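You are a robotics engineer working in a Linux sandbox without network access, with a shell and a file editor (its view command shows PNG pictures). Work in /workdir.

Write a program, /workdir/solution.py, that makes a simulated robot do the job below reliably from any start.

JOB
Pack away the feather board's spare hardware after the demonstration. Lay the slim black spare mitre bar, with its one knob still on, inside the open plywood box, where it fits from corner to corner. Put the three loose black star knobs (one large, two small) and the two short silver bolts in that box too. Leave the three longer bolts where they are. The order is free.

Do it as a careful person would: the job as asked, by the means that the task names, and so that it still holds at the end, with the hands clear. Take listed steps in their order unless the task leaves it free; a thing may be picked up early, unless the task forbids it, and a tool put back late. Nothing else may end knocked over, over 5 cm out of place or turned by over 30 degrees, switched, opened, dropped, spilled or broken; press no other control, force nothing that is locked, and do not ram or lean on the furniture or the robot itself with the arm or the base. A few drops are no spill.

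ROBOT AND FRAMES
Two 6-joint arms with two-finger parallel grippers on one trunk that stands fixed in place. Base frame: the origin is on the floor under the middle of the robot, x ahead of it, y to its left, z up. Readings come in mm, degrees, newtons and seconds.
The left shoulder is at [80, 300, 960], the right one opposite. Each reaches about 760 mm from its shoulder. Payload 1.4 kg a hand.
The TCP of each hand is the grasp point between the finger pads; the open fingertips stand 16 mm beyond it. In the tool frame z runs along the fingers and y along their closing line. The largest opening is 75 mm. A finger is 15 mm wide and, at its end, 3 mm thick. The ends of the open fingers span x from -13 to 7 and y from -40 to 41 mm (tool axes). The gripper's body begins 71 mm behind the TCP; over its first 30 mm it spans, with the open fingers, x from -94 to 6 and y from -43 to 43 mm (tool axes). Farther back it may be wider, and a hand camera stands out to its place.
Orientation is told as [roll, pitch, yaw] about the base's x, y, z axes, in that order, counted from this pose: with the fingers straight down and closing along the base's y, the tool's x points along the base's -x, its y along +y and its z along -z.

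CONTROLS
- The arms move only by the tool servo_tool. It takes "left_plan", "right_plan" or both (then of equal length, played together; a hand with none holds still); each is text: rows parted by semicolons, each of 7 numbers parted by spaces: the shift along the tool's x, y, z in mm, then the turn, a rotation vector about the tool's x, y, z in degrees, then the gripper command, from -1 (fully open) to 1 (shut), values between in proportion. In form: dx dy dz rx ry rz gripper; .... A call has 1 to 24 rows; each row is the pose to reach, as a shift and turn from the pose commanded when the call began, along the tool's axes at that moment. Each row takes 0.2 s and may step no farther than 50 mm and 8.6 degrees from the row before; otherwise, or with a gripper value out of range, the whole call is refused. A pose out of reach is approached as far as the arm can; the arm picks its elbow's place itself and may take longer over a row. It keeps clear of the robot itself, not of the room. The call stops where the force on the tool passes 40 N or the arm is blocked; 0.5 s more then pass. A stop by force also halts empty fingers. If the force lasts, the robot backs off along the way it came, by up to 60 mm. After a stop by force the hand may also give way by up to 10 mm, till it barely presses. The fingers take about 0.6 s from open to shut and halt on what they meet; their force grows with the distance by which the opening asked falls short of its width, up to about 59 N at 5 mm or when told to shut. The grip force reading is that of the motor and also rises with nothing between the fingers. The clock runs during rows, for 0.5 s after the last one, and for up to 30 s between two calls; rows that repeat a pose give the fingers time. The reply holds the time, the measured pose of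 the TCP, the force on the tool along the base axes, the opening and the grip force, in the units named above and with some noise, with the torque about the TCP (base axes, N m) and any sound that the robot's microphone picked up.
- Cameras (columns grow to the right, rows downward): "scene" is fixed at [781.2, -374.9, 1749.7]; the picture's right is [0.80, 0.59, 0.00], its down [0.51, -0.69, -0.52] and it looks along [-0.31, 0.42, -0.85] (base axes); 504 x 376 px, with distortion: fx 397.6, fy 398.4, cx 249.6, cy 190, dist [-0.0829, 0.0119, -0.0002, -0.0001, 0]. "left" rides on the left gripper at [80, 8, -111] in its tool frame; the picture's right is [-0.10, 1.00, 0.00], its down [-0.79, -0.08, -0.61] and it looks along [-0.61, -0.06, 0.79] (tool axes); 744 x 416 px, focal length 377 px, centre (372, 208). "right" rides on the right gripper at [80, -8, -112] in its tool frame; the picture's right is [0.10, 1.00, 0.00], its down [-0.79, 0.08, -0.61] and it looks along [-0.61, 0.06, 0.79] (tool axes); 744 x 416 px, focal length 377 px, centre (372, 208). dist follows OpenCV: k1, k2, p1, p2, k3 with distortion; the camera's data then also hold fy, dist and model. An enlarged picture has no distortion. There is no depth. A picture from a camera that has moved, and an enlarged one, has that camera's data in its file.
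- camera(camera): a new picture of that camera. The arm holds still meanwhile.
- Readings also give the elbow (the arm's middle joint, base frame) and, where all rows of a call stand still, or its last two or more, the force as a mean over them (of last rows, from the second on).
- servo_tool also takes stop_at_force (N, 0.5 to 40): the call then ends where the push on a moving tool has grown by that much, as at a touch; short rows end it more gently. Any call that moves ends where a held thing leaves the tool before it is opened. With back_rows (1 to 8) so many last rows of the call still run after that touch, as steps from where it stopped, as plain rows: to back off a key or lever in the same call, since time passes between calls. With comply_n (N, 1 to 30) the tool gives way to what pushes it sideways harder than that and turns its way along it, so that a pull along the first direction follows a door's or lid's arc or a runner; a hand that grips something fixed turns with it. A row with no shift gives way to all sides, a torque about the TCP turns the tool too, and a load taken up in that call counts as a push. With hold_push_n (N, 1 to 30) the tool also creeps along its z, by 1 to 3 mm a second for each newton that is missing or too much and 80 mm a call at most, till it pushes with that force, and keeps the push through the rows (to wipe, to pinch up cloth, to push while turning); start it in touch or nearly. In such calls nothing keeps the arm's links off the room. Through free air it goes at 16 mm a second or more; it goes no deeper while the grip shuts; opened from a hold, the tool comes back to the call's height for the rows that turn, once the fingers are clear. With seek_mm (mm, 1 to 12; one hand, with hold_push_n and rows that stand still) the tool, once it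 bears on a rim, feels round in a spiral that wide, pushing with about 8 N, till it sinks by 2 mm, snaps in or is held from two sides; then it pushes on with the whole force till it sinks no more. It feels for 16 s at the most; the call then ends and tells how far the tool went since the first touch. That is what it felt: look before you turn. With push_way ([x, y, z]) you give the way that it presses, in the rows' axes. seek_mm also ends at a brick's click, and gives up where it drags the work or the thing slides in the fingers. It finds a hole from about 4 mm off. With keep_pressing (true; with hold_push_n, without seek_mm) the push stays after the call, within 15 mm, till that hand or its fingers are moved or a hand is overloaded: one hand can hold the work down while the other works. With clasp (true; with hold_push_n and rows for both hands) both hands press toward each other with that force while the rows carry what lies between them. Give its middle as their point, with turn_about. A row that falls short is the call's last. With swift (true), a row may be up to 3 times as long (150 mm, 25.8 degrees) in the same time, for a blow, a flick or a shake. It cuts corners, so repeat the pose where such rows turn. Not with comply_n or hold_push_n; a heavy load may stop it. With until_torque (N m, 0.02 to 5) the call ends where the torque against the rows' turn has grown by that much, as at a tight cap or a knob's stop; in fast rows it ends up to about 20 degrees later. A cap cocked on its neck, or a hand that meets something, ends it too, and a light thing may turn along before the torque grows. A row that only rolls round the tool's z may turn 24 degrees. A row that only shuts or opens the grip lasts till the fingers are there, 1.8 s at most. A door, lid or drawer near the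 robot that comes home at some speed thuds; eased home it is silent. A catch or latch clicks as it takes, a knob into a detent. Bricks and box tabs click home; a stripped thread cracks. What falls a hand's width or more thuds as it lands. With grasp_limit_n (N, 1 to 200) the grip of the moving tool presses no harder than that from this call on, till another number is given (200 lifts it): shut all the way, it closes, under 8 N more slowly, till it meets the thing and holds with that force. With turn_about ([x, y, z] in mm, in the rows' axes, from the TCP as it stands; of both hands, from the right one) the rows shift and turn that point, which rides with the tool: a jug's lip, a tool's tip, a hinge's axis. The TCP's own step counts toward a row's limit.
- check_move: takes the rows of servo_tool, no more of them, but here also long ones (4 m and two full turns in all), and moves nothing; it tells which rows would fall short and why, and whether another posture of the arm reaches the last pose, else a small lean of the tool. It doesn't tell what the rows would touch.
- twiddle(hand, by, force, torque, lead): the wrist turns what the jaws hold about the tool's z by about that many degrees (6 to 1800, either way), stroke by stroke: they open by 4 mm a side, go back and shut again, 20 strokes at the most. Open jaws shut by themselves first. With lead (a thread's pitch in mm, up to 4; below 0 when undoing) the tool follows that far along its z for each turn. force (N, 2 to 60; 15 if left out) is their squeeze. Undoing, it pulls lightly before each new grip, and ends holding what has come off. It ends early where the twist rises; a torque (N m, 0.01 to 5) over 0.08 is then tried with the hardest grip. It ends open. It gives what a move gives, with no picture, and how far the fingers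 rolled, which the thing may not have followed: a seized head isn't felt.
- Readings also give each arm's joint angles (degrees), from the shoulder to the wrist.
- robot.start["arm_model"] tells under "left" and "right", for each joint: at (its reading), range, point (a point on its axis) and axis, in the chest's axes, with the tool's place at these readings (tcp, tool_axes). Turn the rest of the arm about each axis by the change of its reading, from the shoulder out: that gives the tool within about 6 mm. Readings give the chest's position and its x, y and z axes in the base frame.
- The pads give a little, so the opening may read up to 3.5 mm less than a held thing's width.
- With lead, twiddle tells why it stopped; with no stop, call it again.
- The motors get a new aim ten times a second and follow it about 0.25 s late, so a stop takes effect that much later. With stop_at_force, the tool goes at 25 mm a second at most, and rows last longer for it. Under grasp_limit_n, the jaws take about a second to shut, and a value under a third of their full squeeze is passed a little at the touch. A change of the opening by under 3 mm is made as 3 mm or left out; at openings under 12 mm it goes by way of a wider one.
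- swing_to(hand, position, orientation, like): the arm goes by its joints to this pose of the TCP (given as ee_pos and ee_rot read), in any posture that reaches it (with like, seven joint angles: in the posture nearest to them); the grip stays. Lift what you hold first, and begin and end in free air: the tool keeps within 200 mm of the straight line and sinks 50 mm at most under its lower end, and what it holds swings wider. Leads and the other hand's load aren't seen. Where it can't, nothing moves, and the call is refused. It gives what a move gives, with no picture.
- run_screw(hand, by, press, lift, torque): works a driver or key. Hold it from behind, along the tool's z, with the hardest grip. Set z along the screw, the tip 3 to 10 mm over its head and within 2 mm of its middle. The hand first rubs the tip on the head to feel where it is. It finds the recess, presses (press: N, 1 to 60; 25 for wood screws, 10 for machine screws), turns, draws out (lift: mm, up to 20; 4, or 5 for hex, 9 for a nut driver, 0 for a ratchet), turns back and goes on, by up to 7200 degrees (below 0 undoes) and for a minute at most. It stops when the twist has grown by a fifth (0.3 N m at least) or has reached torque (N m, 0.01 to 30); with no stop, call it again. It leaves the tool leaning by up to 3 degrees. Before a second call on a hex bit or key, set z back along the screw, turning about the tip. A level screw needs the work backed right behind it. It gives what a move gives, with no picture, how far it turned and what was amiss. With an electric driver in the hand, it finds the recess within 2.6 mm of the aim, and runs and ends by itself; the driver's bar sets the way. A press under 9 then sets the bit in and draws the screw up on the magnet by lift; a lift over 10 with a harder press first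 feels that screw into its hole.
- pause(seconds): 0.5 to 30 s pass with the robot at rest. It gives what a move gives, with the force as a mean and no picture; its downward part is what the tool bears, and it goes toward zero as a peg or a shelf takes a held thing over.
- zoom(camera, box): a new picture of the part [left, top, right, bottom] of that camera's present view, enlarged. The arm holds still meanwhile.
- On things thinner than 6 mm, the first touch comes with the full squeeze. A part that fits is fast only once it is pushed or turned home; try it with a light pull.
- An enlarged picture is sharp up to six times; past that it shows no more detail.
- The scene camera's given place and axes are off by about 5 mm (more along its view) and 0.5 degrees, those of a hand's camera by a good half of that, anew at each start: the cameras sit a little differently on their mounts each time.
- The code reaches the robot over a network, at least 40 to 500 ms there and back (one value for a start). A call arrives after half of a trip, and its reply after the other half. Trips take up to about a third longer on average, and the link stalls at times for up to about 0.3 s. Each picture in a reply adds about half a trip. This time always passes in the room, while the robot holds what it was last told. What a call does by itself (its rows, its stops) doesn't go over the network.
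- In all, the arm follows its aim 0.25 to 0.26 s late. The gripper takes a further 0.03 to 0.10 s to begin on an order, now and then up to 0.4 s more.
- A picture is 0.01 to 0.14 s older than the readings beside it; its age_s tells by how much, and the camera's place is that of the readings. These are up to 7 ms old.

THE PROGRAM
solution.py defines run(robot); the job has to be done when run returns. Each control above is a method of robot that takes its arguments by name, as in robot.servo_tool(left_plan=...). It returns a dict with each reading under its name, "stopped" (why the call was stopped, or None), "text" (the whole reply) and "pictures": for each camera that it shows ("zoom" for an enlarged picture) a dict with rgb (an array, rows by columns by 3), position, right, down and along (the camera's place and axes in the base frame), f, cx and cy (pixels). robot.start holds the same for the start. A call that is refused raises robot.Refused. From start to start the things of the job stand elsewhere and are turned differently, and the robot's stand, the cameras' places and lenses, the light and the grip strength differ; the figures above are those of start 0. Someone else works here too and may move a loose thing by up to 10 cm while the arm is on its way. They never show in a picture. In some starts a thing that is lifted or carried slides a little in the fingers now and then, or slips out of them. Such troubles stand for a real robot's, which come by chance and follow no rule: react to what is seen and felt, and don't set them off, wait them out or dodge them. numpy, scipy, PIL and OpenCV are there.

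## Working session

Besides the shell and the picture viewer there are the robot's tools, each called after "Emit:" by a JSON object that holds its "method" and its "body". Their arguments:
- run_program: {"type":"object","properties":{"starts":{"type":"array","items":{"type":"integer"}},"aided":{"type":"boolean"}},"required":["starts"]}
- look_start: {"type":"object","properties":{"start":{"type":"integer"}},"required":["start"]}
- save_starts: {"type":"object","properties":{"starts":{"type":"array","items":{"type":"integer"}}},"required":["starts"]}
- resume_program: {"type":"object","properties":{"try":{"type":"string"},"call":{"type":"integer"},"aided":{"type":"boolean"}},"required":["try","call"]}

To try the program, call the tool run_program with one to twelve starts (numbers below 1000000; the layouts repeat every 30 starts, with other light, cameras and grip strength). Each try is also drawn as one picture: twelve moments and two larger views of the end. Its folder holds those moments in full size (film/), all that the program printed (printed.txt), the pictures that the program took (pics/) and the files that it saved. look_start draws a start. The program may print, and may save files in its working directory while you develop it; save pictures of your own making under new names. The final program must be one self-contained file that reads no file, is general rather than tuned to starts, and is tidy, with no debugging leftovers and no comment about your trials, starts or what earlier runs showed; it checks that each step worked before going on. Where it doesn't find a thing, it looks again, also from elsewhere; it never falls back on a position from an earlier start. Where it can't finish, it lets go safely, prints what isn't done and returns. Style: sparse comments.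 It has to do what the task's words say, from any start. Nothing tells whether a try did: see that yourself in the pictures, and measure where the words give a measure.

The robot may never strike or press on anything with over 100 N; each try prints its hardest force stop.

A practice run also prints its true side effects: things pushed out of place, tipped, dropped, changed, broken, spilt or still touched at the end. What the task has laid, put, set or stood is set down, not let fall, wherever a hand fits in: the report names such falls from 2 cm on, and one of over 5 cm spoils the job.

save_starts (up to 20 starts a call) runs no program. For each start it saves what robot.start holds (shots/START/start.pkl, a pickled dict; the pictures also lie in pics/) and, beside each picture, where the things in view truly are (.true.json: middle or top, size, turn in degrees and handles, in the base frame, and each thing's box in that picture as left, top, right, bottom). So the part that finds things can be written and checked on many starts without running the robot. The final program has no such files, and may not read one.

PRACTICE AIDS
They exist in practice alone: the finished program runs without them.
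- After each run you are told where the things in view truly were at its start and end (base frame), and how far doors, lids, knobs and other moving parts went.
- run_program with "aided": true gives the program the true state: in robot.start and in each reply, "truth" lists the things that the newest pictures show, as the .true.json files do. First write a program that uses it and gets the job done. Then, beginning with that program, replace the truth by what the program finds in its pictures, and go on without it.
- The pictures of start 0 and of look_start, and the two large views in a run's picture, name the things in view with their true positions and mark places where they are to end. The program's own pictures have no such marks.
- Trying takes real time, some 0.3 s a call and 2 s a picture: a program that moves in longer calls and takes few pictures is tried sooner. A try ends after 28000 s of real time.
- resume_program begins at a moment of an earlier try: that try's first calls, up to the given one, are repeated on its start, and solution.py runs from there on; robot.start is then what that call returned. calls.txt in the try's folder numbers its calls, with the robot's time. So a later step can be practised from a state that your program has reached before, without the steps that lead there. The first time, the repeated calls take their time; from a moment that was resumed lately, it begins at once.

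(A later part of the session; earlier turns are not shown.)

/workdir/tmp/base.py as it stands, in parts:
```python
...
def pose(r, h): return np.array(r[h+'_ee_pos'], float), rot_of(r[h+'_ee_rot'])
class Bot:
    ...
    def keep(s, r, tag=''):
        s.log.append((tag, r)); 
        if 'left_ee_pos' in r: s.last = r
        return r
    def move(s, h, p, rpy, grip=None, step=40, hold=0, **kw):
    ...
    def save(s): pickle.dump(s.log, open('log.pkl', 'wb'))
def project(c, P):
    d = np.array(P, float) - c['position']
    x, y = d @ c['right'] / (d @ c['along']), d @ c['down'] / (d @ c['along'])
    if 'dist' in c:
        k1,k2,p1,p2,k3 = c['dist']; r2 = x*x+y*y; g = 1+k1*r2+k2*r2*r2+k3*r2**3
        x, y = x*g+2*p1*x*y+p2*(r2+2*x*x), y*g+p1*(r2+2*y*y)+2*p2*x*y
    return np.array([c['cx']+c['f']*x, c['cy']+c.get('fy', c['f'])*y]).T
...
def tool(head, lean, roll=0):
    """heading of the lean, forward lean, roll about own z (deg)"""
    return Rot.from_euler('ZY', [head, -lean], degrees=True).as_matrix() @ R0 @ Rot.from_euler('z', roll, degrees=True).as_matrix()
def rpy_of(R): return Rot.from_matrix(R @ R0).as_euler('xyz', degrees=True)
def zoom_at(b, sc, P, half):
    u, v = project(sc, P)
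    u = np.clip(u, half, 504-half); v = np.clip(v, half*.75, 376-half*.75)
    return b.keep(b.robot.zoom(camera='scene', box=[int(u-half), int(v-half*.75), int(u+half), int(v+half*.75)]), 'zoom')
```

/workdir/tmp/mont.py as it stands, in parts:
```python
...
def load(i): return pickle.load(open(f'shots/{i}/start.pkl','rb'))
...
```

Emit:
{"method": "run_program", "body": {"starts": [13], "aided": true}}

```text
start 13: the program ran to its end; ended at 18 s after 15 calls; force stops 0; side effects: none; picture: runs/005_start13/film.png
truly, at the start (base frame, mm): spare mitre bar middle [589.0, 227.0, 918.0], turned 144.0 degrees; plywood box top [547.0, 39.0, 875.0], turned 2.0 degrees; large star knob middle [577.0, 310.0, 905.0], turned 110.0 degrees; plywood box middle [547.0, 39.0, 901.0], turned 2.0 degrees; small four-lobed knob middle [541.0, -231.0, 883.0], turned -161.0 degrees; small four-lobed knob middle [553.0, 408.0, 903.0], turned -122.0 degrees; short hex bolt middle [462.0, 203.0, 894.0], turned 179.0 degrees; short hex bolt middle [452.0, -118.0, 874.0], turned -180.0 degrees; threaded star knob middle [518.0, 278.0, 918.0], turned 144.0 degrees; fence lock lever middle [277.0, 538.0, 772.0], turned to -0.0 degrees (shut 0.0, open 70.0); tall board far knob middle [570.0, -127.0, 1013.0], turned to 0.0 degrees (shut 0.0, open 270.0); walnut panel middle [627.0, 308.0, 880.0], turned 88.0 degrees; tall board comb middle [696.0, -162.0, 939.0], slid to 0.0 (shut 0.0, open 9.0); hex bolt middle [635.0, 283.0, 894.0], turned -94.0 degrees; tall board side knob middle [675.0, -104.0, 930.0], turned to 0.0 degrees (shut 0.0, open 270.0); hex bolt middle [652.0, 310.0, 894.0], turned -102.0 degrees
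truly, at the end (base frame, mm): spare mitre bar middle [589.0, 227.0, 918.0], turned 144.0 degrees; plywood box top [547.0, 39.0, 875.0], turned 2.0 degrees; large star knob middle [577.0, 310.0, 905.0], turned 110.0 degrees; plywood box middle [547.0, 39.0, 901.0], turned 2.0 degrees; small four-lobed knob middle [541.0, -231.0, 883.0], turned -161.0 degrees; small four-lobed knob middle [553.0, 408.0, 903.0], turned -122.0 degrees; short hex bolt middle [462.0, 203.0, 894.0], turned 179.0 degrees; short hex bolt middle [452.0, -118.0, 874.0], turned -180.0 degrees; threaded star knob middle [518.0, 278.0, 918.0], turned 144.0 degrees; hex bolt middle [635.0, 283.0, 894.0], turned -94.0 degrees; tall board far knob middle [570.0, -127.0, 1013.0], turned to 0.0 degrees (shut 0.0, open 270.0); hex bolt middle [652.0, 310.0, 894.0], turned -102.0 degrees; walnut panel middle [627.0, 308.0, 880.0], turned 88.0 degrees; hold-down arm middle [672.0, -129.0, 1041.0], turned to -0.0 degrees (shut 0.0, open 60.0); hex bolt middle [658.0, 330.0, 894.0], turned -116.0 degrees; small board magnet knob middle [792.0, 102.0, 915.0], turned to -0.0 degrees (shut 0.0, open 180.0)
truly, parts that move: fence lock lever turns from 0 (shut) to 70 (open) degrees: -0 at the start, -0 to -0 on the way, -0 at the end; tall board far knob turns from 0 (shut) to 270 (open) degrees: 0 at the start, 0 to 0 on the way, 0 at the end; tall board comb slides from 0 (shut) to 9 (open) mm: 0 at the start, 0 to 0 on the way, 0 at the end; tall board side knob turns from 0 (shut) to 270 (open) degrees: 0 at the start, 0 to 0 on the way, 0 at the end; hold-down arm turns from 0 (shut) to 60 (open) degrees: -0 at the start, -0 to -0 on the way, -0 at the end; small board magnet knob turns from 0 (shut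) to 180 (open) degrees: -0 at the start, -0 to -0 on the way, -0 at the end
move left [ 330  300 1000] [0, -10, 0] -> [-1.5 -2.4 -4.1] [-0.1, -9.3, 0.0] [-1.7, 0.3, -3.0] None [] t 1.3
move right [ 330 -330 1000] [0, -10, 0] -> [ 2.8 -0.5  0.4] [-0.2, -10.0, 0.2] [5.8, 0.3, 3.1] None [] t 3.1
move left [ 400  200 1050] [0, -30, 0] -> [-2.4  2.3  4. ] [0.2, -30.2, -0.2] [0.8, 0.0, 0.4] None [] t 4.8
y (np.float64(200.79896943217483), array([[-0.30426713,  0.02886813,  0.95214922],
       [ 0.7761286 ,  0.58704625,  0.23021968],
       [-0.55230962,  0.80903853, -0.20102426]]))
[518.7, 151.2, 1154.7] [76.0, -34.1, -68.9] [ 76.04612816 -33.525607   -68.59323868] 6.5
x (np.float64(166.0317302733751), array([[-2.88681317e-02,  3.97366354e-02,  9.98793087e-01],
       [-5.87046247e-01,  8.08062086e-01, -4.91158754e-02],
       [-8.09038525e-01, -5.87755617e-01, -7.19793035e-17]]))
[522.4, 148.9, 1147.0] [-88.8, -54.3, 86.3] [-90.         -54.00209881  87.18473495] 12.8
```

```bash
cd /workdir; python3 - <<'E'
import sys; sys.path.insert(0,'tmp')
from base import *
import cv2
from PIL import Image
L=pickle.load(open('runs/005_start13/log.pkl','rb'))
ims=[]
for t,r in L:
    if 'left_ee_pos' in r: p,R=pose(r,'left')
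    if t=='zoom':
        c=r['pictures']['zoom']; im=np.ascontiguousarray((255*(c['rgb']/255.)**.6).astype(np.uint8))
        ax=0 if len(ims)<3 else 1
        for a in range(-100,101,20):
            for z in range(-200,21,20):
                P=np.zeros(3);P[ax]=a;P[2]=z
                u=project(c,p+R@P); cv2.circle(im,tuple(int(v) for v in u),1 if (a or z) else 3,(255,255,0) if a and z else (255,0,0),-1)
        u=project(c,p+R@[80,8,-111]); cv2.circle(im,tuple(int(v) for v in u),3,(0,255,0),-1)
        ims.append(im)
Image.fromarray(np.vstack([np.hstack(ims[:3]),np.hstack(ims[3:])])).save('tmp/a.png')
E
```

```text
(no output)
```

View /workdir/tmp/a.png

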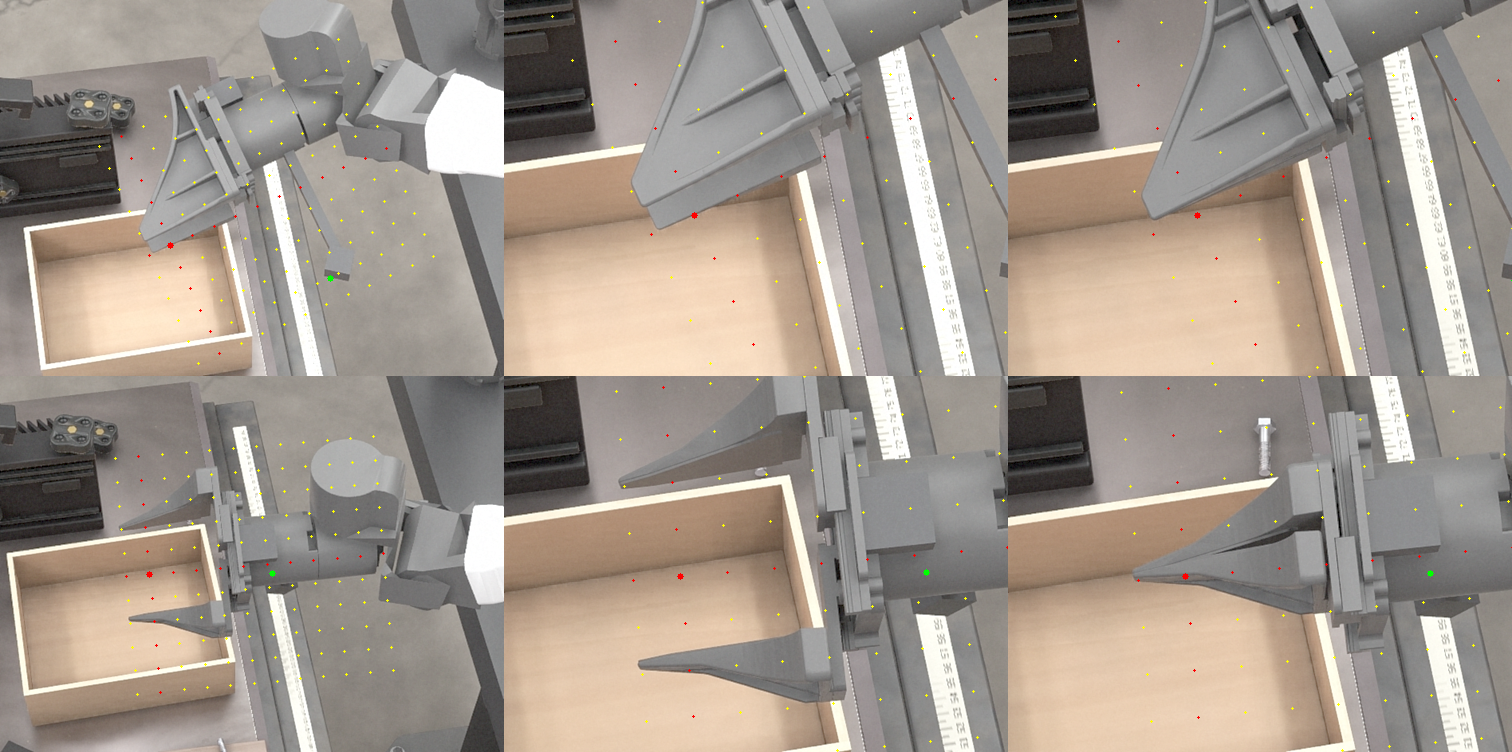

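```bash
cd /workdir; cat >> tmp/base.py <<'E'
def things(T, name): return [t for t in T if t['name'] == name and 'centre' in t]
def heading(h, p): return np.degrees(np.arctan2(p[1]-(300 if h=='left' else -300), p[0]-60))
E
cat tmp/base.py > solution.py; cat >> solution.py <<'E'
def run(robot):
    b = Bot(robot); b.keep(robot.start, 'start')
    sc = robot.start['pictures']['scene']; T = robot.start['truth']
    box = np.array(things(T, 'plywood box')[0]['centre'])
    def go(h, p, lean, roll=0, dh=0, **kw):
        b.move(h, p, rpy_of(tool(heading(h, p)+dh, lean, roll)), **kw)
    def shot(h): b.keep(robot.camera(camera=h), h)
    b.move('left', [330, 330, 1010], [0,-10,0])
    b.move('right', [330, -330, 1010], [0,-10,0])
    b.keep(robot.camera(camera='scene'), 'scene')
    for h in ('left', 'right'):
        s = 1 if h == 'left' else -1
        d = box[:2]-[60, 300*s]; d = np.r_[d/np.linalg.norm(d), 0]
        B = np.r_[box[:2], 0]
        go(h, [330, 150*s, 1060], 15)
        for back, z, lean, roll in [(200, 1060, 15, 0), (150, 1080, 25, 0), (100, 1060, 25, 0), (100, 1060, 25, 30), (100, 1060, 25, -30), (100, 1060, 35, 0), (100, 1000, 20, 0), (50, 1000, 25, 0), (50, 965, 25, 0), (100, 1060, 25, 0)]:
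            go(h, B-back*d+[0,0,z], lean, roll); shot(h)
        if h == 'left':
            go(h, B-50*d+[0,0,965], 25, grip=0.5); shot(h)
            go(h, B-50*d+[0,0,965], 25, grip=1); shot(h)
            go(h, B-100*d+[0,0,1060], 25, grip=-1)
            bar = np.array(things(T, 'spare mitre bar')[0]['centre'])
            go(h, [bar[0]-90, bar[1]+40, 1020], 20); shot(h)
            go(h, [bar[0]-20, bar[1]+15, 965], 25); shot(h)
            zoom_at(b, sc, [bar[0]-20, bar[1]+15, 965], 70)
            bolt = max((t['centre'] for t in things(T, 'short hex bolt')), key=lambda c: c[1])
            go(h, [bolt[0]-10, bolt[1], 960], 10); shot(h)
        else:
            go(h, [330, -250, 1060], 15)
            bolt = min((t['centre'] for t in things(T, 'short hex bolt')), key=lambda c: c[1])
            go(h, [bolt[0]-60, bolt[1], 960], 10); shot(h)
            go(h, [bolt[0]-60, bolt[1]-120, 1000], 10); shot(h)
        go(h, [330, 330*s, 1010], 10)
    b.save()
E
```

```text
(no output)
```

Emit:
{"method": "run_program", "body": {"starts": [0,6,7], "aided": true}}

```text
start 0: the program ran to its end; ended at 48 s after 64 calls; force stops 0; side effects: none; picture: runs/006_start0/film.png
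truly, at the start (base frame, mm): spare mitre bar middle [589.0, 127.0, 918.0], turned 144.0 degrees; plywood box top [510.0, -70.0, 875.0], turned 90.0 degrees; large star knob middle [577.0, 210.0, 905.0], turned 110.0 degrees; plywood box middle [510.0, -70.0, 901.0], turned 90.0 degrees; small four-lobed knob middle [458.0, -330.0, 883.0], turned 56.0 degrees; small four-lobed knob middle [589.0, 298.0, 903.0], turned 71.0 degrees; short hex bolt middle [462.0, 103.0, 894.0], turned 179.0 degrees; short hex bolt middle [452.0, -218.0, 874.0], turned -180.0 degrees; threaded star knob middle [518.0, 178.0, 918.0], turned 144.0 degrees; fence lock lever middle [277.0, 438.0, 772.0], turned to -0.0 degrees (shut 0.0, open 70.0); tall board far knob middle [570.0, -227.0, 1013.0], turned to 0.0 degrees (shut 0.0, open 270.0); walnut panel middle [627.0, 208.0, 880.0], turned 88.0 degrees; hex bolt middle [635.0, 183.0, 894.0], turned -94.0 degrees; hex bolt middle [658.0, 230.0, 894.0], turned -116.0 degrees; hex bolt middle [652.0, 210.0, 894.0], turned -102.0 degrees; tall board comb middle [696.0, -262.0, 939.0], slid to 0.0 (shut 0.0, open 9.0)
truly, at the end (base frame, mm): spare mitre bar middle [589.0, 127.0, 918.0], turned 144.0 degrees; plywood box top [510.0, -70.0, 875.0], turned 90.0 degrees; large star knob middle [577.0, 210.0, 905.0], turned 110.0 degrees; plywood box middle [510.0, -70.0, 901.0], turned 90.0 degrees; small four-lobed knob middle [458.0, -330.0, 883.0], turned 56.0 degrees; small four-lobed knob middle [589.0, 298.0, 903.0], turned 71.0 degrees; short hex bolt middle [462.0, 103.0, 894.0], turned 179.0 degrees; short hex bolt middle [452.0, -218.0, 874.0], turned -180.0 degrees; threaded star knob middle [518.0, 178.0, 918.0], turned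 144.0 degrees; tall board far knob middle [570.0, -227.0, 1013.0], turned to 0.0 degrees (shut 0.0, open 270.0); fence lock lever middle [277.0, 438.0, 772.0], turned to -0.0 degrees (shut 0.0, open 70.0); walnut panel middle [627.0, 208.0, 880.0], turned 88.0 degrees; hold-down arm middle [672.0, -229.0, 1041.0], turned to -0.0 degrees (shut 0.0, open 60.0); hex bolt middle [635.0, 183.0, 894.0], turned -94.0 degrees; hex bolt middle [658.0, 230.0, 894.0], turned -116.0 degrees; hex bolt middle [652.0, 210.0, 894.0], turned -102.0 degrees
truly, parts that move: fence lock lever turns from 0 (shut) to 70 (open) degrees: -0 at the start, -0 to -0 on the way, -0 at the end; tall board far knob turns from 0 (shut) to 270 (open) degrees: 0 at the start, 0 to 0 on the way, 0 at the end; tall board comb slides from 0 (shut) to 9 (open) mm: 0 at the start, 0 to 0 on the way, 0 at the end; hold-down arm turns from 0 (shut) to 60 (open) degrees: -0 at the start, -0 to -0 on the way, -0 at the end; tall board side knob turns from 0 (shut) to 270 (open) degrees: 0 at the start, 0 to 0 on the way, 0 at the end; flat board far knob turns from 0 (shut) to 270 (open) degrees: 0 at the start, 0 to 0 on the way, 0 at the end; rip fence slides from -90 (shut) to 360 (open) mm: 0 at the start, 0 to 0 on the way, 0 at the end; small board magnet knob turns from 0 (shut) to 180 (open) degrees: -0 at the start, -0 to -0 on the way, -0 at the end
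t 24.1
move left [452. 103. 960.] [  0.         -10.         -26.68186198] -> [ 2.4 -1.2 -8.9] [0.0, -9.2, -26.9] [11.5, -4.5, 2.2] None [] t 25.7
move left [ 330  330 1010] [-3.97569335e-16 -1.00000000e+01  6.34019175e+00] -> [0.2 0.1 2.7] [-0.2, -10.8, 6.6] [4.7, 0.6, 2.1] None [] t 27.8
move right [ 330 -150 1060] [-3.18055468e-15 -1.50000000e+01  2.90546041e+01] -> [-2.1 -1.   2.9] [0.3, -15.8, 29.4] [-3.8, -3.3, -5.3] None [] t 29.4
move right [ 332. -161. 1060.] [ 1.59027734e-15 -1.50000000e+01  2.70720802e+01] -> [-0.8  1.6  1.5] [-0.3, -15.3, 27.9] [-0.9, 0.1, -0.1] None [] t 30.2
move right [ 376. -138. 1080.] [  0.         -25.          27.07208024] -> [-0.  -2.3 -1.3] [-0.3, -24.4, 26.6] [-5.9, -2.0, -4.8] None [] t 31.3
move right [ 421. -116. 1060.] [  0.         -25.          27.07208024] -> [-0.2 -2.2  1.2] [-0.2, -25.3, 26.7] [-4.6, -2.1, -2.2] None [] t 32.4
move right [ 421. -116. 1060.] [ 13.12426812 -21.46902352  -5.42650463] -> [3.2 2.8 0.1] [13.0, -21.5, -4.7] [2.5, 1.8, 1.9] None [] t 34.0
move right [ 421. -116. 1060.] [-13.12426812 -21.46902352  59.57066511] -> [ 1.1 -0.3 -5.9] [-12.0, -21.1, 58.2] [2.5, 0.5, 1.4] None [] t 36.3
move right [ 421. -116. 1060.] [  0.         -35.          27.07208024] -> [-2.1  1.1  1.8] [-0.9, -35.0, 28.7] [6.4, 3.6, 5.2] None [] t 37.9
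move right [ 421. -116. 1000.] [ 1.59027734e-15 -2.00000000e+01  2.70720802e+01] -> [-0.5 -1.1  4.4] [0.2, -21.3, 26.7] [-6.9, -3.0, -4.6] None [] t 39.0
move right [ 465.  -93. 1000.] [-1.59027734e-15 -2.50000000e+01  2.70720802e+01] -> [ 0.7 -0.9  0.1] [0.2, -24.8, 26.7] [-7.1, -3.4, -3.5] None [] t 40.1
move right [465. -93. 965.] [-1.59027734e-15 -2.50000000e+01  2.70720802e+01] -> [ 1.7  0.8 -5.8] [0.2, -23.8, 26.8] [3.7, 2.8, 2.3] None [] t 41.0
move right [ 421. -116. 1060.] [  0.         -25.          27.07208024] -> [-1.1 -0.1 -3.6] [0.1, -24.9, 26.9] [0.6, -0.3, -2.4] None [] t 42.5
move right [ 330 -250 1060] [ 7.9513867e-16 -1.5000000e+01  1.0491477e+01] -> [1.  1.1 4.6] [-0.1, -15.8, 10.8] [1.3, 0.5, 1.1] None [] t 44.2
move right [ 392. -218.  960.] [  0.         -10.          13.87370269] -> [-3.2 -4.4  1.6] [0.0, -10.3, 13.4] [-7.2, -2.6, -2.0] None [] t 45.5
move right [ 392. -338. 1000.] [ 3.97569335e-16 -1.00000000e+01 -6.52953600e+00] -> [ 1.4  3.3 -2.6] [-0.2, -9.9, -5.6] [-1.1, 0.5, -2.1] None [] t 47.1
move right [ 330 -330 1010] [ 3.97569335e-16 -1.00000000e+01 -6.34019175e+00] -> [2.  0.  0.7] [0.1, -9.8, -6.4] [3.9, 0.2, 3.3] None [] t 48.2

start 6: the program ran to its end; ended at 52 s after 64 calls; force stops 0; side effects: ply box was pushed out of place; picture: runs/006_start6/film.png
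truly, at the start (base frame, mm): spare mitre bar middle [589.0, 177.0, 918.0], turned 144.0 degrees; plywood box top [528.0, -8.0, 875.0], turned 176.0 degrees; large star knob middle [577.0, 260.0, 905.0], turned 110.0 degrees; plywood box middle [528.0, -8.0, 901.0], turned 176.0 degrees; small four-lobed knob middle [486.0, -314.0, 883.0], turned 13.0 degrees; small four-lobed knob middle [510.0, 330.0, 903.0], turned 3.0 degrees; short hex bolt middle [462.0, 153.0, 894.0], turned 179.0 degrees; short hex bolt middle [452.0, -168.0, 874.0], turned -180.0 degrees; fence lock lever middle [277.0, 488.0, 772.0], turned to -0.0 degrees (shut 0.0, open 70.0); threaded star knob middle [518.0, 228.0, 918.0], turned 144.0 degrees; tall board far knob middle [570.0, -177.0, 1013.0], turned to 0.0 degrees (shut 0.0, open 270.0); tall board comb middle [696.0, -212.0, 939.0], slid to 0.0 (shut 0.0, open 9.0); tall board side knob middle [675.0, -154.0, 930.0], turned to 0.0 degrees (shut 0.0, open 270.0); walnut panel middle [627.0, 258.0, 880.0], turned 88.0 degrees; tall black feather board middle [697.0, -177.0, 944.0], turned -180.0 degrees; hold-down arm middle [672.0, -179.0, 1041.0], turned to -0.0 degrees (shut 0.0, open 60.0)
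truly, at the end (base frame, mm): spare mitre bar middle [571.0, 178.0, 918.0], turned 148.0 degrees; plywood box top [586.0, 1.0, 875.0], turned 176.0 degrees; large star knob middle [577.0, 260.0, 905.0], turned 110.0 degrees; plywood box middle [586.0, 1.0, 901.0], turned 176.0 degrees; small four-lobed knob middle [486.0, -314.0, 883.0], turned 13.0 degrees; small four-lobed knob middle [510.0, 330.0, 903.0], turned 3.0 degrees; short hex bolt middle [462.0, 153.0, 894.0], turned 179.0 degrees; short hex bolt middle [452.0, -168.0, 874.0], turned -180.0 degrees; threaded star knob middle [496.0, 224.0, 918.0], turned 148.0 degrees; tall board far knob middle [570.0, -177.0, 1013.0], turned to 0.0 degrees (shut 0.0, open 270.0); walnut panel middle [627.0, 258.0, 880.0], turned 88.0 degrees; hex bolt middle [635.0, 233.0, 894.0], turned -94.0 degrees; hex bolt middle [652.0, 260.0, 894.0], turned -102.0 degrees; hex bolt middle [658.0, 280.0, 894.0], turned -116.0 degrees; hold-down arm middle [672.0, -179.0, 1041.0], turned to -0.0 degrees (shut 0.0, open 60.0); tall board comb middle [696.0, -212.0, 939.0], slid to 0.0 (shut 0.0, open 9.0)
truly, parts that move: fence lock lever turns from 0 (shut) to 70 (open) degrees: -0 at the start, -0 to -0 on the way, -0 at the end; tall board far knob turns from 0 (shut) to 270 (open) degrees: 0 at the start, 0 to 0 on the way, 0 at the end; tall board comb slides from 0 (shut) to 9 (open) mm: 0 at the start, 0 to 0 on the way, 0 at the end; tall board side knob turns from 0 (shut) to 270 (open) degrees: 0 at the start, 0 to 0 on the way, 0 at the end; hold-down arm turns from 0 (shut) to 60 (open) degrees: -0 at the start, -0 to -0 on the way, -0 at the end; flat board far knob turns from 0 (shut) to 270 (open) degrees: 0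 at the start, 0 to 0 on the way, 0 at the end; rip fence slides from -90 (shut) to 360 (open) mm: 0 at the start, 0 to 0 on the way, 0 at the end; small board magnet knob turns from 0 (shut) to 180 (open) degrees: -0 at the start, -0 to -0 on the way, -0 at the end
 960.] [ 1.59027734e-15 -1.00000000e+01 -2.05560452e+01] -> [  4.3  -4.  -10.8] [0.0, -9.3, -20.5] [7.1, -2.8, 2.5] None [] t 28.0
move left [ 330  330 1010] [-3.97569335e-16 -1.00000000e+01  6.34019175e+00] -> [0.7 3.8 3.9] [0.0, -10.6, 6.5] [2.9, -0.9, 0.5] None [] t 30.0
move right [ 330 -150 1060] [-3.18055468e-15 -1.50000000e+01  2.90546041e+01] -> [-0.4 -2.8  4.7] [0.0, -15.7, 29.3] [1.2, 0.9, 0.6] None [] t 31.8
move right [ 358. -114. 1060.] [-3.18055468e-15 -1.50000000e+01  3.19613434e+01] -> [0.7 1.5 0.4] [-0.1, -15.4, 32.1] [-5.4, -4.7, -5.5] None [] t 32.9
move right [ 401.  -87. 1080.] [-3.18055468e-15 -2.50000000e+01  3.19613434e+01] -> [-2.2 -0.9 -0.9] [-0.2, -24.4, 32.1] [-4.1, -4.5, -4.0] None [] t 34.0
move right [ 443.  -61. 1060.] [-3.18055468e-15 -2.50000000e+01  3.19613434e+01] -> [1.4 0.1 2.8] [0.2, -25.7, 31.8] [-8.3, -4.9, -6.0] None [] t 35.3
move right [ 443.  -61. 1060.] [ 13.12426812 -21.46902352  -0.53724145] -> [ 0.1  0.8 -8. ] [12.1, -20.4, 0.5] [7.5, 4.4, 4.5] None [] t 36.9
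move right [ 443.  -61. 1060.] [-13.12426812 -21.46902352  64.45992829] -> [ 0.2 -0.8 -0.4] [-12.6, -21.6, 63.2] [-5.7, -4.6, -5.4] None [] t 39.4
move right [ 443.  -61. 1060.] [  0.         -35.          31.96134342] -> [-1.   2.3  1.8] [-0.7, -35.2, 33.2] [5.8, 4.5, 4.7] None [] t 41.0
move right [ 443.  -61. 1000.] [  0.         -20.          31.96134342] -> [-1.4  1.3  4.5] [0.2, -21.1, 32.0] [-8.6, -4.6, -5.3] None [] t 42.1
move right [ 486.  -34. 1000.] [-3.18055468e-15 -2.50000000e+01  3.19613434e+01] -> [-0.1 -1.   1.5] [0.1, -25.2, 31.7] [-10.2, -7.0, -5.0] None [] t 43.3
move right [486. -34. 965.] [-3.18055468e-15 -2.50000000e+01  3.19613434e+01] -> [ -1.6  -1.9 -13.6] [0.1, -22.9, 31.7] [4.8, 4.0, 1.0] None [] t 44.4
move right [ 443.  -61. 1060.] [-3.18055468e-15 -2.50000000e+01  3.19613434e+01] -> [1.3 0.  1.9] [0.0, -25.9, 31.8] [5.5, 2.4, 2.2] None [] t 45.8
move right [ 330 -250 1060] [ 7.9513867e-16 -1.5000000e+01  1.0491477e+01] -> [ 0.8 -1.   2.6] [-0.1, -15.7, 10.4] [5.3, 2.5, 4.0] None [] t 47.8
move right [ 392. -168.  960.] [  0.         -10.          21.68229161] -> [-3.7 -3.2  4.9] [0.2, -10.2, 21.4] [-5.5, -2.5, -2.3] None [] t 49.2
move right [ 392. -288. 1000.] [ 1.98784668e-16 -1.00000000e+01  2.07003065e+00] -> [ 1.4  3.2 -8.2] [0.0, -8.9, 2.7] [-3.0, 1.0, -4.2] None [] t 50.8
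move right [ 330 -330 1010] [ 3.97569335e-16 -1.00000000e+01 -6.34019175e+00] -> [2.6 0.2 5.2] [0.0, -10.9, -6.1] [4.2, -0.6, 2.3] None [] t 52.0

start 7: the program ran to its end; ended at 63 s after 64 calls; force stops 0; side effects: none; picture: runs/006_start7/film.png
truly, at the start (base frame, mm): spare mitre bar middle [639.0, 227.0, 918.0], turned 144.0 degrees; plywood box top [551.0, 34.0, 875.0], turned -171.0 degrees; large star knob middle [627.0, 310.0, 905.0], turned 110.0 degrees; plywood box middle [551.0, 34.0, 901.0], turned -171.0 degrees; small four-lobed knob middle [551.0, -180.0, 883.0], turned -28.0 degrees; small four-lobed knob middle [511.0, 394.0, 903.0], turned -140.0 degrees; short hex bolt middle [512.0, 203.0, 894.0], turned 179.0 degrees; short hex bolt middle [502.0, -118.0, 874.0], turned -180.0 degrees; threaded star knob middle [568.0, 278.0, 918.0], turned 144.0 degrees; fence lock lever middle [327.0, 538.0, 772.0], turned to -0.0 degrees (shut 0.0, open 70.0); walnut panel middle [677.0, 308.0, 880.0], turned 88.0 degrees; hex bolt middle [685.0, 283.0, 894.0], turned -94.0 degrees; tall board far knob middle [620.0, -127.0, 1013.0], turned to 0.0 degrees (shut 0.0, open 270.0); hex bolt middle [702.0, 310.0, 894.0], turned -102.0 degrees; hex bolt middle [708.0, 330.0, 894.0], turned -116.0 degrees; tall board comb middle [746.0, -162.0, 939.0], slid to 0.0 (shut 0.0, open 9.0)
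truly, at the end (base frame, mm): spare mitre bar middle [639.0, 227.0, 918.0], turned 144.0 degrees; plywood box top [551.0, 34.0, 875.0], turned -171.0 degrees; large star knob middle [627.0, 310.0, 905.0], turned 110.0 degrees; plywood box middle [551.0, 34.0, 901.0], turned -171.0 degrees; small four-lobed knob middle [551.0, -180.0, 883.0], turned -28.0 degrees; small four-lobed knob middle [511.0, 394.0, 903.0], turned -140.0 degrees; short hex bolt middle [512.0, 203.0, 894.0], turned 179.0 degrees; short hex bolt middle [502.0, -118.0, 874.0], turned -180.0 degrees; threaded star knob middle [568.0, 278.0, 918.0], turned 144.0 degrees; fence lock lever middle [327.0, 538.0, 772.0], turned to -0.0 degrees (shut 0.0, open 70.0); tall board far knob middle [620.0, -127.0, 1013.0], turned to 0.0 degrees (shut 0.0, open 270.0); walnut panel middle [677.0, 308.0, 880.0], turned 88.0 degrees; hex bolt middle [685.0, 283.0, 894.0], turned -94.0 degrees; hex bolt middle [702.0, 310.0, 894.0], turned -102.0 degrees; hex bolt middle [708.0, 330.0, 894.0], turned -116.0 degrees; hold-down arm middle [722.0, -129.0, 1041.0], turned to -0.0 degrees (shut 0.0, open 60.0)
truly, parts that move: fence lock lever turns from 0 (shut) to 70 (open) degrees: -0 at the start, -0 to -0 on the way, -0 at the end; tall board far knob turns from 0 (shut) to 270 (open) degrees: 0 at the start, 0 to 0 on the way, 0 at the end; tall board comb slides from 0 (shut) to 9 (open) mm: 0 at the start, 0 to 0 on the way, 0 at the end; tall board side knob turns from 0 (shut) to 270 (open) degrees: 0 at the start, 0 to 0 on the way, 0 at the end; hold-down arm turns from 0 (shut) to 60 (open) degrees: -0 at the start, -0 to -0 on the way, -0 at the end; flat board far knob turns from 0 (shut) to 270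 (open) degrees: 0 at the start, 0 to 0 on the way, 0 at the end; small board magnet knob turns from 0 (shut) to 180 (open) degrees: -0 at the start, -0 to -0 on the way, -0 at the end; small magnetic board comb slides from 0 (shut) to 8 (open) mm: -0 at the start, -0 to -0 on the way, -0 at the end
3
move left [502. 203. 960.] [  0.         -10.         -12.37774057] -> [ 4.9  3.5 -0.2] [-0.2, -10.1, -12.1] [13.2, -2.4, 4.2] None [] t 34.5
move left [ 330  330 1010] [-3.97569335e-16 -1.00000000e+01  6.34019175e+00] -> [-0.4 -1.3  1.2] [0.2, -10.3, 6.2] [-3.8, -1.0, -2.8] None [] t 37.0
move right [ 330 -150 1060] [-3.18055468e-15 -1.50000000e+01  2.90546041e+01] -> [-0.5 -2.6  1.2] [0.6, -15.5, 29.3] [-5.2, -2.2, -6.3] None [] t 38.8
move right [ 386.  -78. 1060.] [ 3.18055468e-15 -1.50000000e+01  3.42252764e+01] -> [-2.   0.7  1.5] [0.1, -15.4, 34.5] [-6.5, -5.1, -7.1] None [] t 40.1
move right [ 427.  -50. 1080.] [  0.         -25.          34.22527643] -> [ 0.4 -0.2 -1.7] [-0.1, -24.6, 34.1] [3.7, 2.0, 3.7] None [] t 41.7
move right [ 468.  -22. 1060.] [  0.         -25.          34.22527643] -> [-31.5 -20.9  15.8] [-0.1, -25.2, 34.1] [-6.1, -5.5, -5.1] None [] t 43.1
move right [ 468.  -22. 1060.] [ 13.12426812 -21.46902352   1.72669156] -> [-26.1 -16.   10.2] [3.0, -25.1, 26.4] [-3.6, -2.2, -1.7] None [] t 44.7
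move right [ 468.  -22. 1060.] [-13.12426812 -21.46902352  66.7238613 ] -> [-20.8 -16.2   7.6] [0.0, -25.6, 33.4] [3.1, 2.3, 3.2] None [] t 46.2
move right [ 468.  -22. 1060.] [  0.         -35.          34.22527643] -> [  0.8   0.6 -10. ] [-0.1, -33.8, 34.3] [9.1, 5.8, 6.2] None [] t 47.9
move right [ 468.  -22. 1000.] [  0.         -20.          34.22527643] -> [0.5 0.1 4. ] [-0.1, -20.8, 34.4] [5.5, 3.2, 1.0] None [] t 49.6
move right [ 510.    6. 1000.] [  0.         -25.          34.22527643] -> [-40.2 -27.    8.9] [-0.1, -21.7, 34.5] [-3.0, -2.7, -1.2] None [] t 51.0
move right [510.   6. 965.] [  0.         -25.          34.22527643] -> [-27.8 -19.1  22.6] [-0.2, -21.9, 34.6] [4.3, 2.7, -0.9] None [] t 52.5
move right [ 468.  -22. 1060.] [  0.         -25.          34.22527643] -> [ 11.2   7.3 -68.4] [-0.2, -21.8, 34.6] [0.3, -0.9, -1.7] None [] t 53.8
move right [ 330 -250 1060] [ 7.9513867e-16 -1.5000000e+01  1.0491477e+01] -> [ 2.4 -0.2  2.8] [0.2, -16.4, 10.1] [2.8, 1.7, 3.2] None [] t 56.6
move right [ 442. -118.  960.] [ 1.59027734e-15 -1.00000000e+01  2.54749882e+01] -> [-5.6 -0.8  4.9] [0.4, -10.0, 25.3] [-8.3, -4.1, -2.6] None [] t 58.6
move right [ 442. -238. 1000.] [  0.         -10.           9.21892614] -> [-0.5  0.5 -7.7] [0.0, -9.1, 9.7] [-2.8, -0.4, -3.2] None [] t 60.7
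move right [ 330 -330 1010] [ 3.97569335e-16 -1.00000000e+01 -6.34019175e+00] -> [ 2.  -0.3  4.4] [0.2, -10.8, -6.8] [3.9, 0.2, 2.4] None [] t 62.7
```

```bash
cd /workdir; python3 - <<'E'
import sys; sys.path.insert(0,'tmp')
from base import *
import cv2
from PIL import Image
L=pickle.load(open('runs/006_start6/log.pkl','rb'))
prev=None
for i,(t,r) in enumerate(L):
    if 'left_ee_pos' in r: last=r
    if r.get('truth') and t in('left','right','scene','zoom'):
        cur=([x['centre'] for x in things(r['truth'],'plywood box')],[x['centre'] for x in things(r['truth'],'spare mitre bar')])
        if cur!=prev: print(i,t,cur,last['left_ee_pos'],last['right_ee_pos'],last['t'])
        prev=cur
ims=[r['pictures']['left']['rgb'] for t,r in L if t=='left']
ims=[ims[i] for i in (0,2,7,8,10,11,12,13,14)]
Image.fromarray(np.vstack([np.hstack(ims[k:k+3]) for k in (0,3,6)])).resize((1860,1040)).save('tmp/a.png')
E
sed -n 1,22p runs/006_start6/printed.txt | cut -c1-200 | sed 's/\[[^]]*e[-+][^]]*\]//' 
```

```text
3 scene ([[528.0, -8.0, 901.0]], [[589.0, 177.0, 918.0]]) [329.2, 330.1, 1006.3] [329.2, -327.9, 1004.8] 2.8
22 left ([[567.0, -4.0, 901.0]], [[589.0, 177.0, 918.0]]) [487.0, 20.1, 952.7] [329.4, -328.1, 1005.7] 17.6
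24 left ([[586.0, 1.0, 901.0]], [[589.0, 177.0, 918.0]]) [443.0, 48.0, 1061.4] [329.4, -328.2, 1005.8] 19.0
36 left ([[586.0, 1.0, 901.0]], [[571.0, 178.0, 918.0]]) [456.3, 149.0, 949.2] [329.6, -328.0, 1006.2] 28.0
move left [ 330  330 1010] [0, -10, 0] -> [-0.9  0.1 -3.8] [0.3, -9.1, 0.1] [0.6, -1.2, -3.6] None [] t 1.4
move right [ 330 -330 1010] [0, -10, 0] -> [-0.8  2.1 -5.2] [-0.2, -9.1, -0.2] [-0.4, 1.5, -3.4] None [] t 2.8
move left [ 330  150 1060]  -> [-3.5  0.   4.2] [0.0, -15.9, -29.3] [-5.3, 3.4, -6.2] None [] t 4.6
move left [ 361.  102. 1060.] [  0.         -15.         -33.34970056] -> [3.4 2.2 1.1] [0.1, -15.5, -32.9] [1.1, 1.1, 1.8] None [] t 5.9
move left [ 403.   74. 1080.] [  0.         -25.         -33.34970056] -> [-0.9  0.2 -0.7] [-0.1, -24.3, -33.4] [-5.2, 3.2, -3.5] None [] t 7.2
move left [ 444.   47. 1060.] [  0.         -25.         -33.34970056] -> [ 1.3 -1.9  2.3] [0.0, -25.8, -33.4] [-7.7, 5.8, -6.0] None [] t 8.4
move left [ 444.   47. 1060.] [ 13.12426812 -21.46902352 -65.84828543] -> [  0.1  -1.5 -10.3] [11.9, -20.0, -65.0] [5.7, -3.5, 3.2] None [] t 10.0
move left [ 444.   47. 1060.] [-13.12426812 -21.46902352  -0.85111569] -> [-1.  -1.1  2.2] [-12.7, -22.1, -2.2] [1.1, -0.8, 1.0] None [] t 12.4
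move left [ 444.   47. 1060.]  -> [1.7 1.6 1.2] [-0.7, -35.2, -32.0] [8.4, -4.7, 4.9] None [] t 14.0
move left [ 444.   47. 1000.] [  0.         -20.         -33.34970056] -> [-0.9  1.   4.8] [-0.1, -20.9, -33.5] [-9.6, 6.7, -5.3] None [] t 15.5
move left [ 486.   19. 1000.] [  0.         -25.         -33.34970056] -> [ 2.1 -1.1  2.4] [0.2, -25.4, -33.5] [-8.5, 6.0, -4.5] None [] t 16.6
move left [486.  19. 965.] [  0.         -25.         -33.34970056] -> [  0.8   0.6 -12.3] [0.4, -23.5, -33.4] [6.8, -4.3, 2.4] None [] t 17.6
move left [ 444.   47. 1060.] [  0.         -25.         -33.34970056] -> [-1.5  1.   1.4] [0.3, -25.2, -33.5] [-6.9, 3.7, -6.4] None [] t 19.0
move left [486.  19. 965.] [  0.         -25.         -33.34970056] -> [-3.6  0.1 12.5] [-0.3, -26.2, -33.3] [-10.9, 5.9, -5.6] None [] t 20.5
move left [486.  19. 965.] [  0.         -25.         -33.34970056] -> [-0.1 -2.4 -0.4] [-0.3, -24.9, -33.4] [-3.6, 2.4, -1.4] None [] t 21.8
move left [ 444.   47. 1060.] [  0.         -25.         -33.34970056] -> [  2.4  -1.1 -10.4] [-0.3, -24.1, -33.2] [-2.5, -0.7, -3.3] None [] t 23.2
move left [ 499.  217. 1020.]  -> [-2.   2.9  9.8] [0.1, -20.9, -10.8] [2.2, -0.3, 2.0] None [] t 24.8
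move left [569. 192. 965.]  -> [0.2 2.7 2.3] [0.0, -25.0, -11.9] [-11.1, 3.1, -3.9] None [] t 26.2
move left [452. 153. 960.]  -> [  4.3  -4.  -10.8] [0.0, -9.3, -20.5] [7.1, -2.8, 2.5] None [] t 28.0
move left [ 330  330 1010]  -> [0.7 3.8 3.9] [0.0, -10.6, 6.5] [2.9, -0.9, 0.5] None [] t 30.0
move right [ 330 -150 1060]  -> [-0.4 -2.8  4.7] [0.0, -15.7, 29.3] [1.2, 0.9, 0.6] None [] t 31.8
move right [ 358. -114. 1060.]  -> [0.7 1.5 0.4] [-0.1, -15.4, 32.1] [-5.4, -4.7, -5.5] None [] t 32.9
```

View /workdir/tmp/a.png

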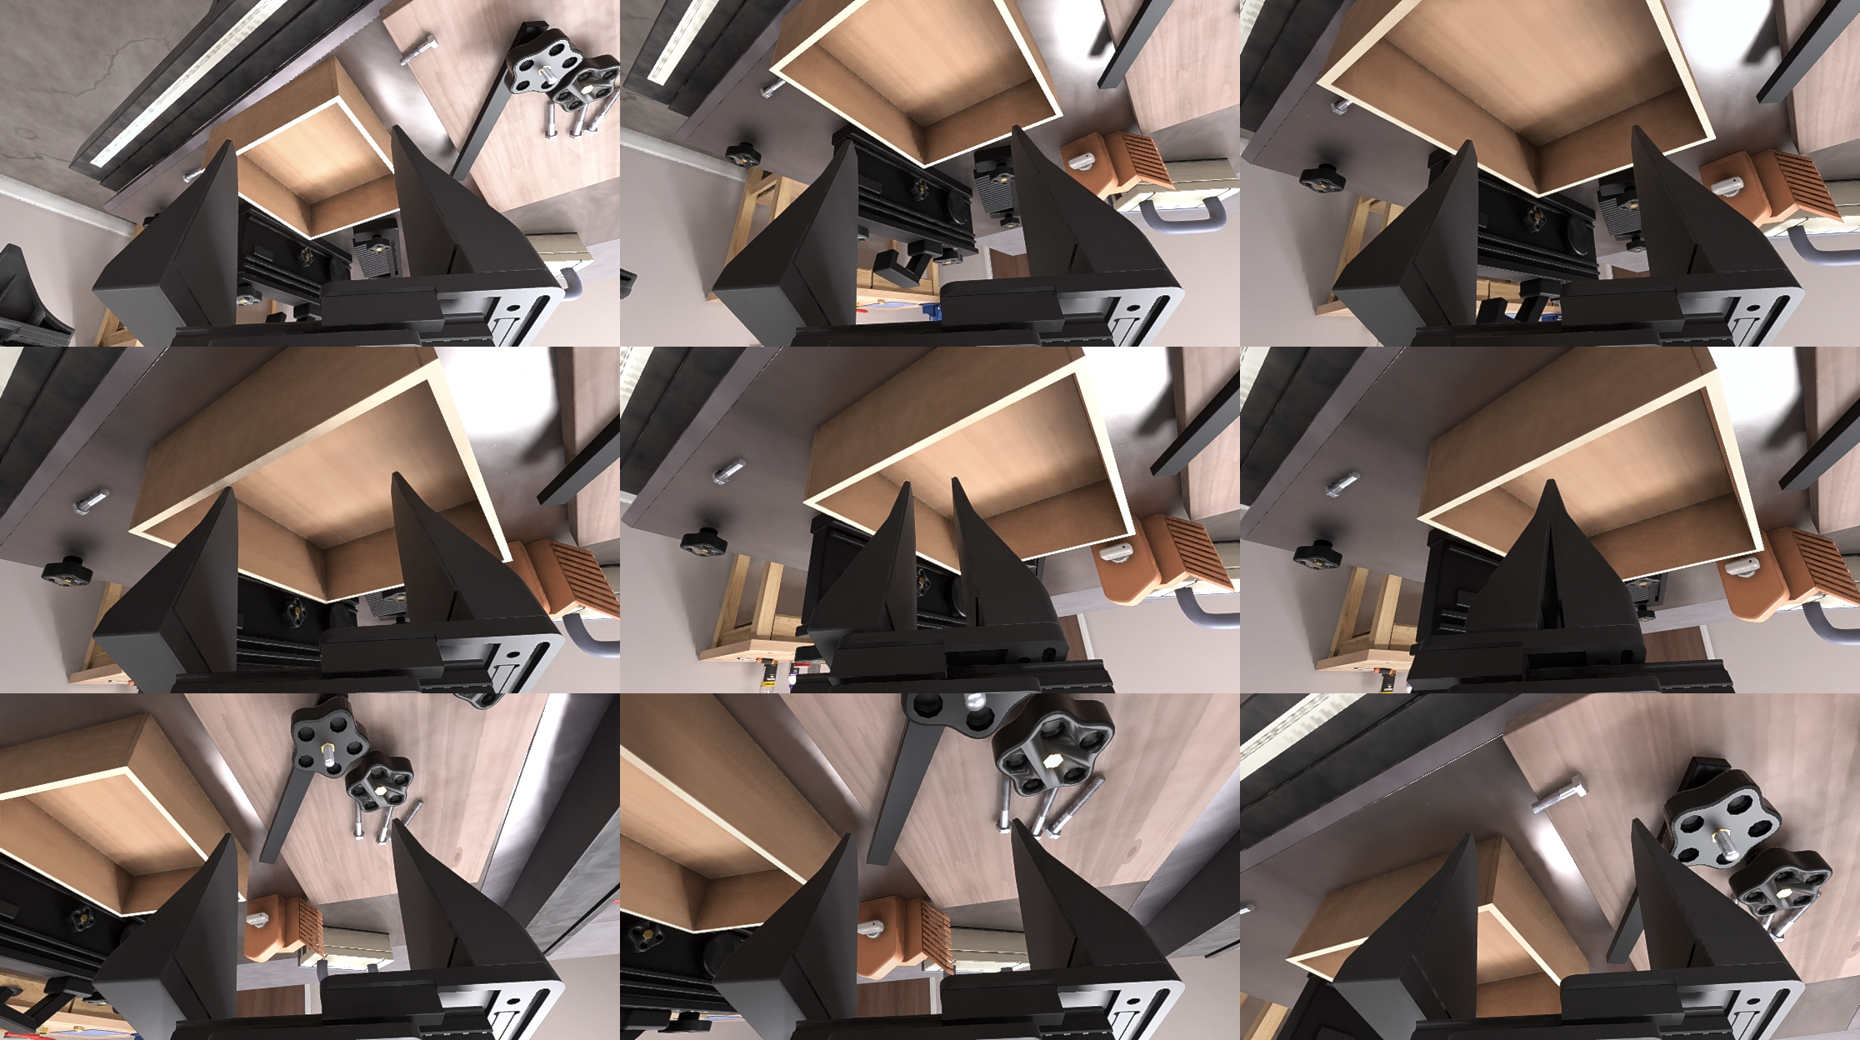

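```bash
cd /workdir; ls runs/006_start6/film; python3 -c "
from PIL import Image
im=Image.open('runs/006_start6/film.png'); print(im.size)"
```

```text
00_0s.png
01_3s.png
02_8s.png
03_14s.png
04_19s.png
05_25s.png
06_25s.png
07_30s.png
08_35s.png
09_41s.png
10_48s.png
11_52s.png
(1280, 1000)
```

View /workdir/runs/006_start6/film.png

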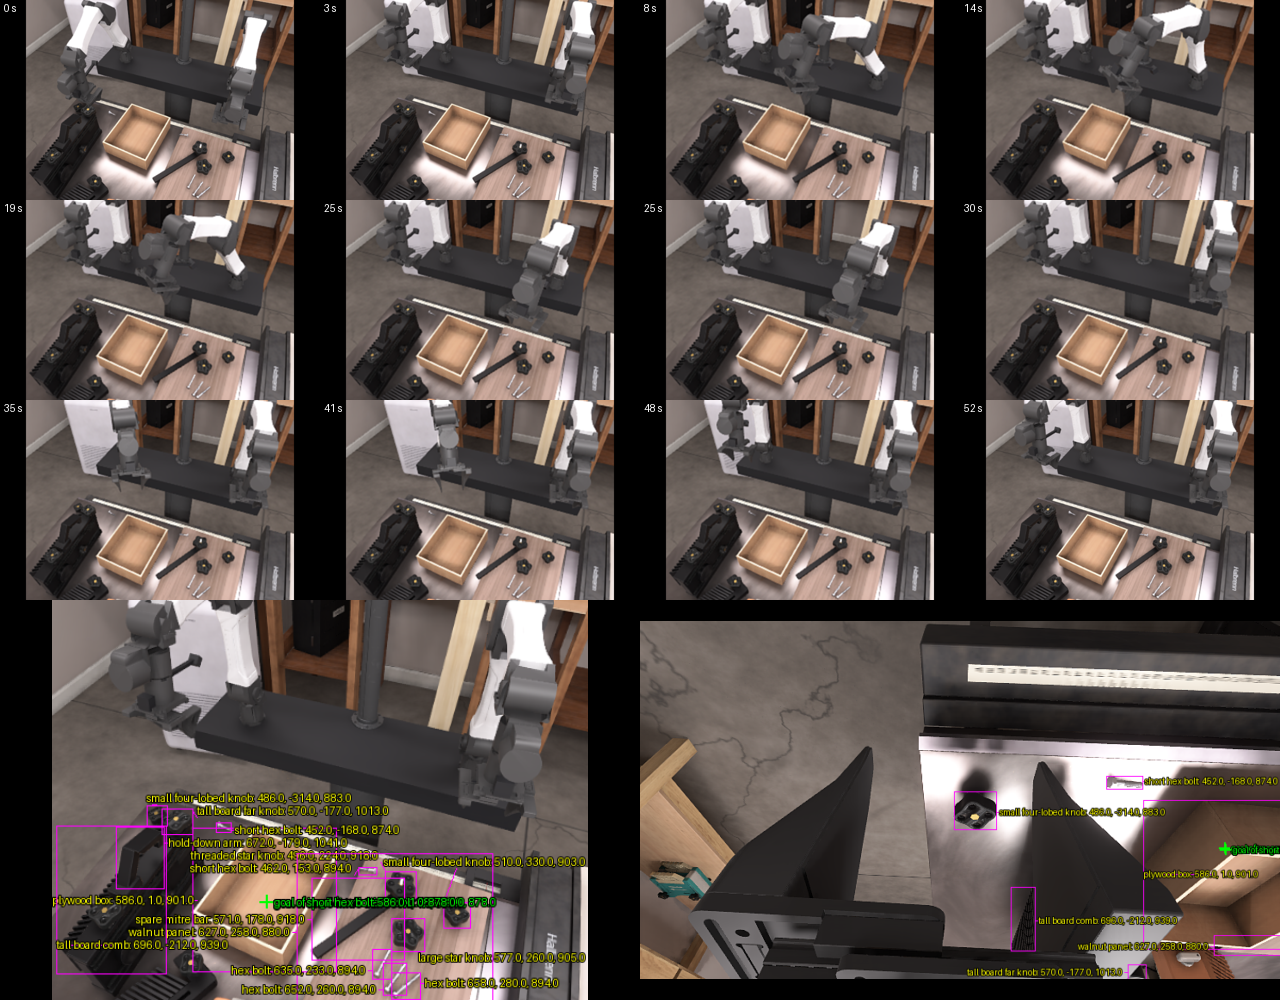

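```bash
cd /workdir; sed -i "s/^        print('move', h.*$/        open('moves.txt','a').write(f\"{h} {np.round(p)} {np.round(p1-p,1)} {r[h+'_ee_rot']} {r[h+'_contact_force']} {r['stopped']} {r['t']}\\\\n\")/" tmp/base.py; grep -n moves.txt tmp/base.py
cat tmp/base.py > solution.py; cat >> solution.py <<'E'
def run(robot):
    b = Bot(robot); b.keep(robot.start, 'start')
    T = robot.start['truth']
    box = np.array(things(T, 'plywood box')[0]['centre'])
    def go(h, p, lean, roll=0, dh=0, **kw):
        b.move(h, p, rpy_of(tool(heading(h, p)+dh, lean, roll)), **kw)
    b.move('left', [330, 330, 1010], [0,-10,0])
    go('left', [330, 150, 1060], 15, grip=1)
    go('left', [box[0]-60, box[1]+40, 1040], 25)
    for z in (1010, 995, 980, 970, 970, 970, 970):
        go('left', [box[0]-20, box[1]+15, z], 25)
        r = robot.camera(camera='left')
        print(b.last['t'], b.last['left_ee_pos'], [t['centre'] for t in things(r['truth'], 'plywood box')])
    go('left', [330, 150, 1060], 15)
E
```

```text
23:        open('moves.txt','a').write(f"{h} {np.round(p)} {np.round(p1-p,1)} {r[h+'_ee_rot']} {r[h+'_contact_force']} {r['stopped']} {r['t']}\n")
```

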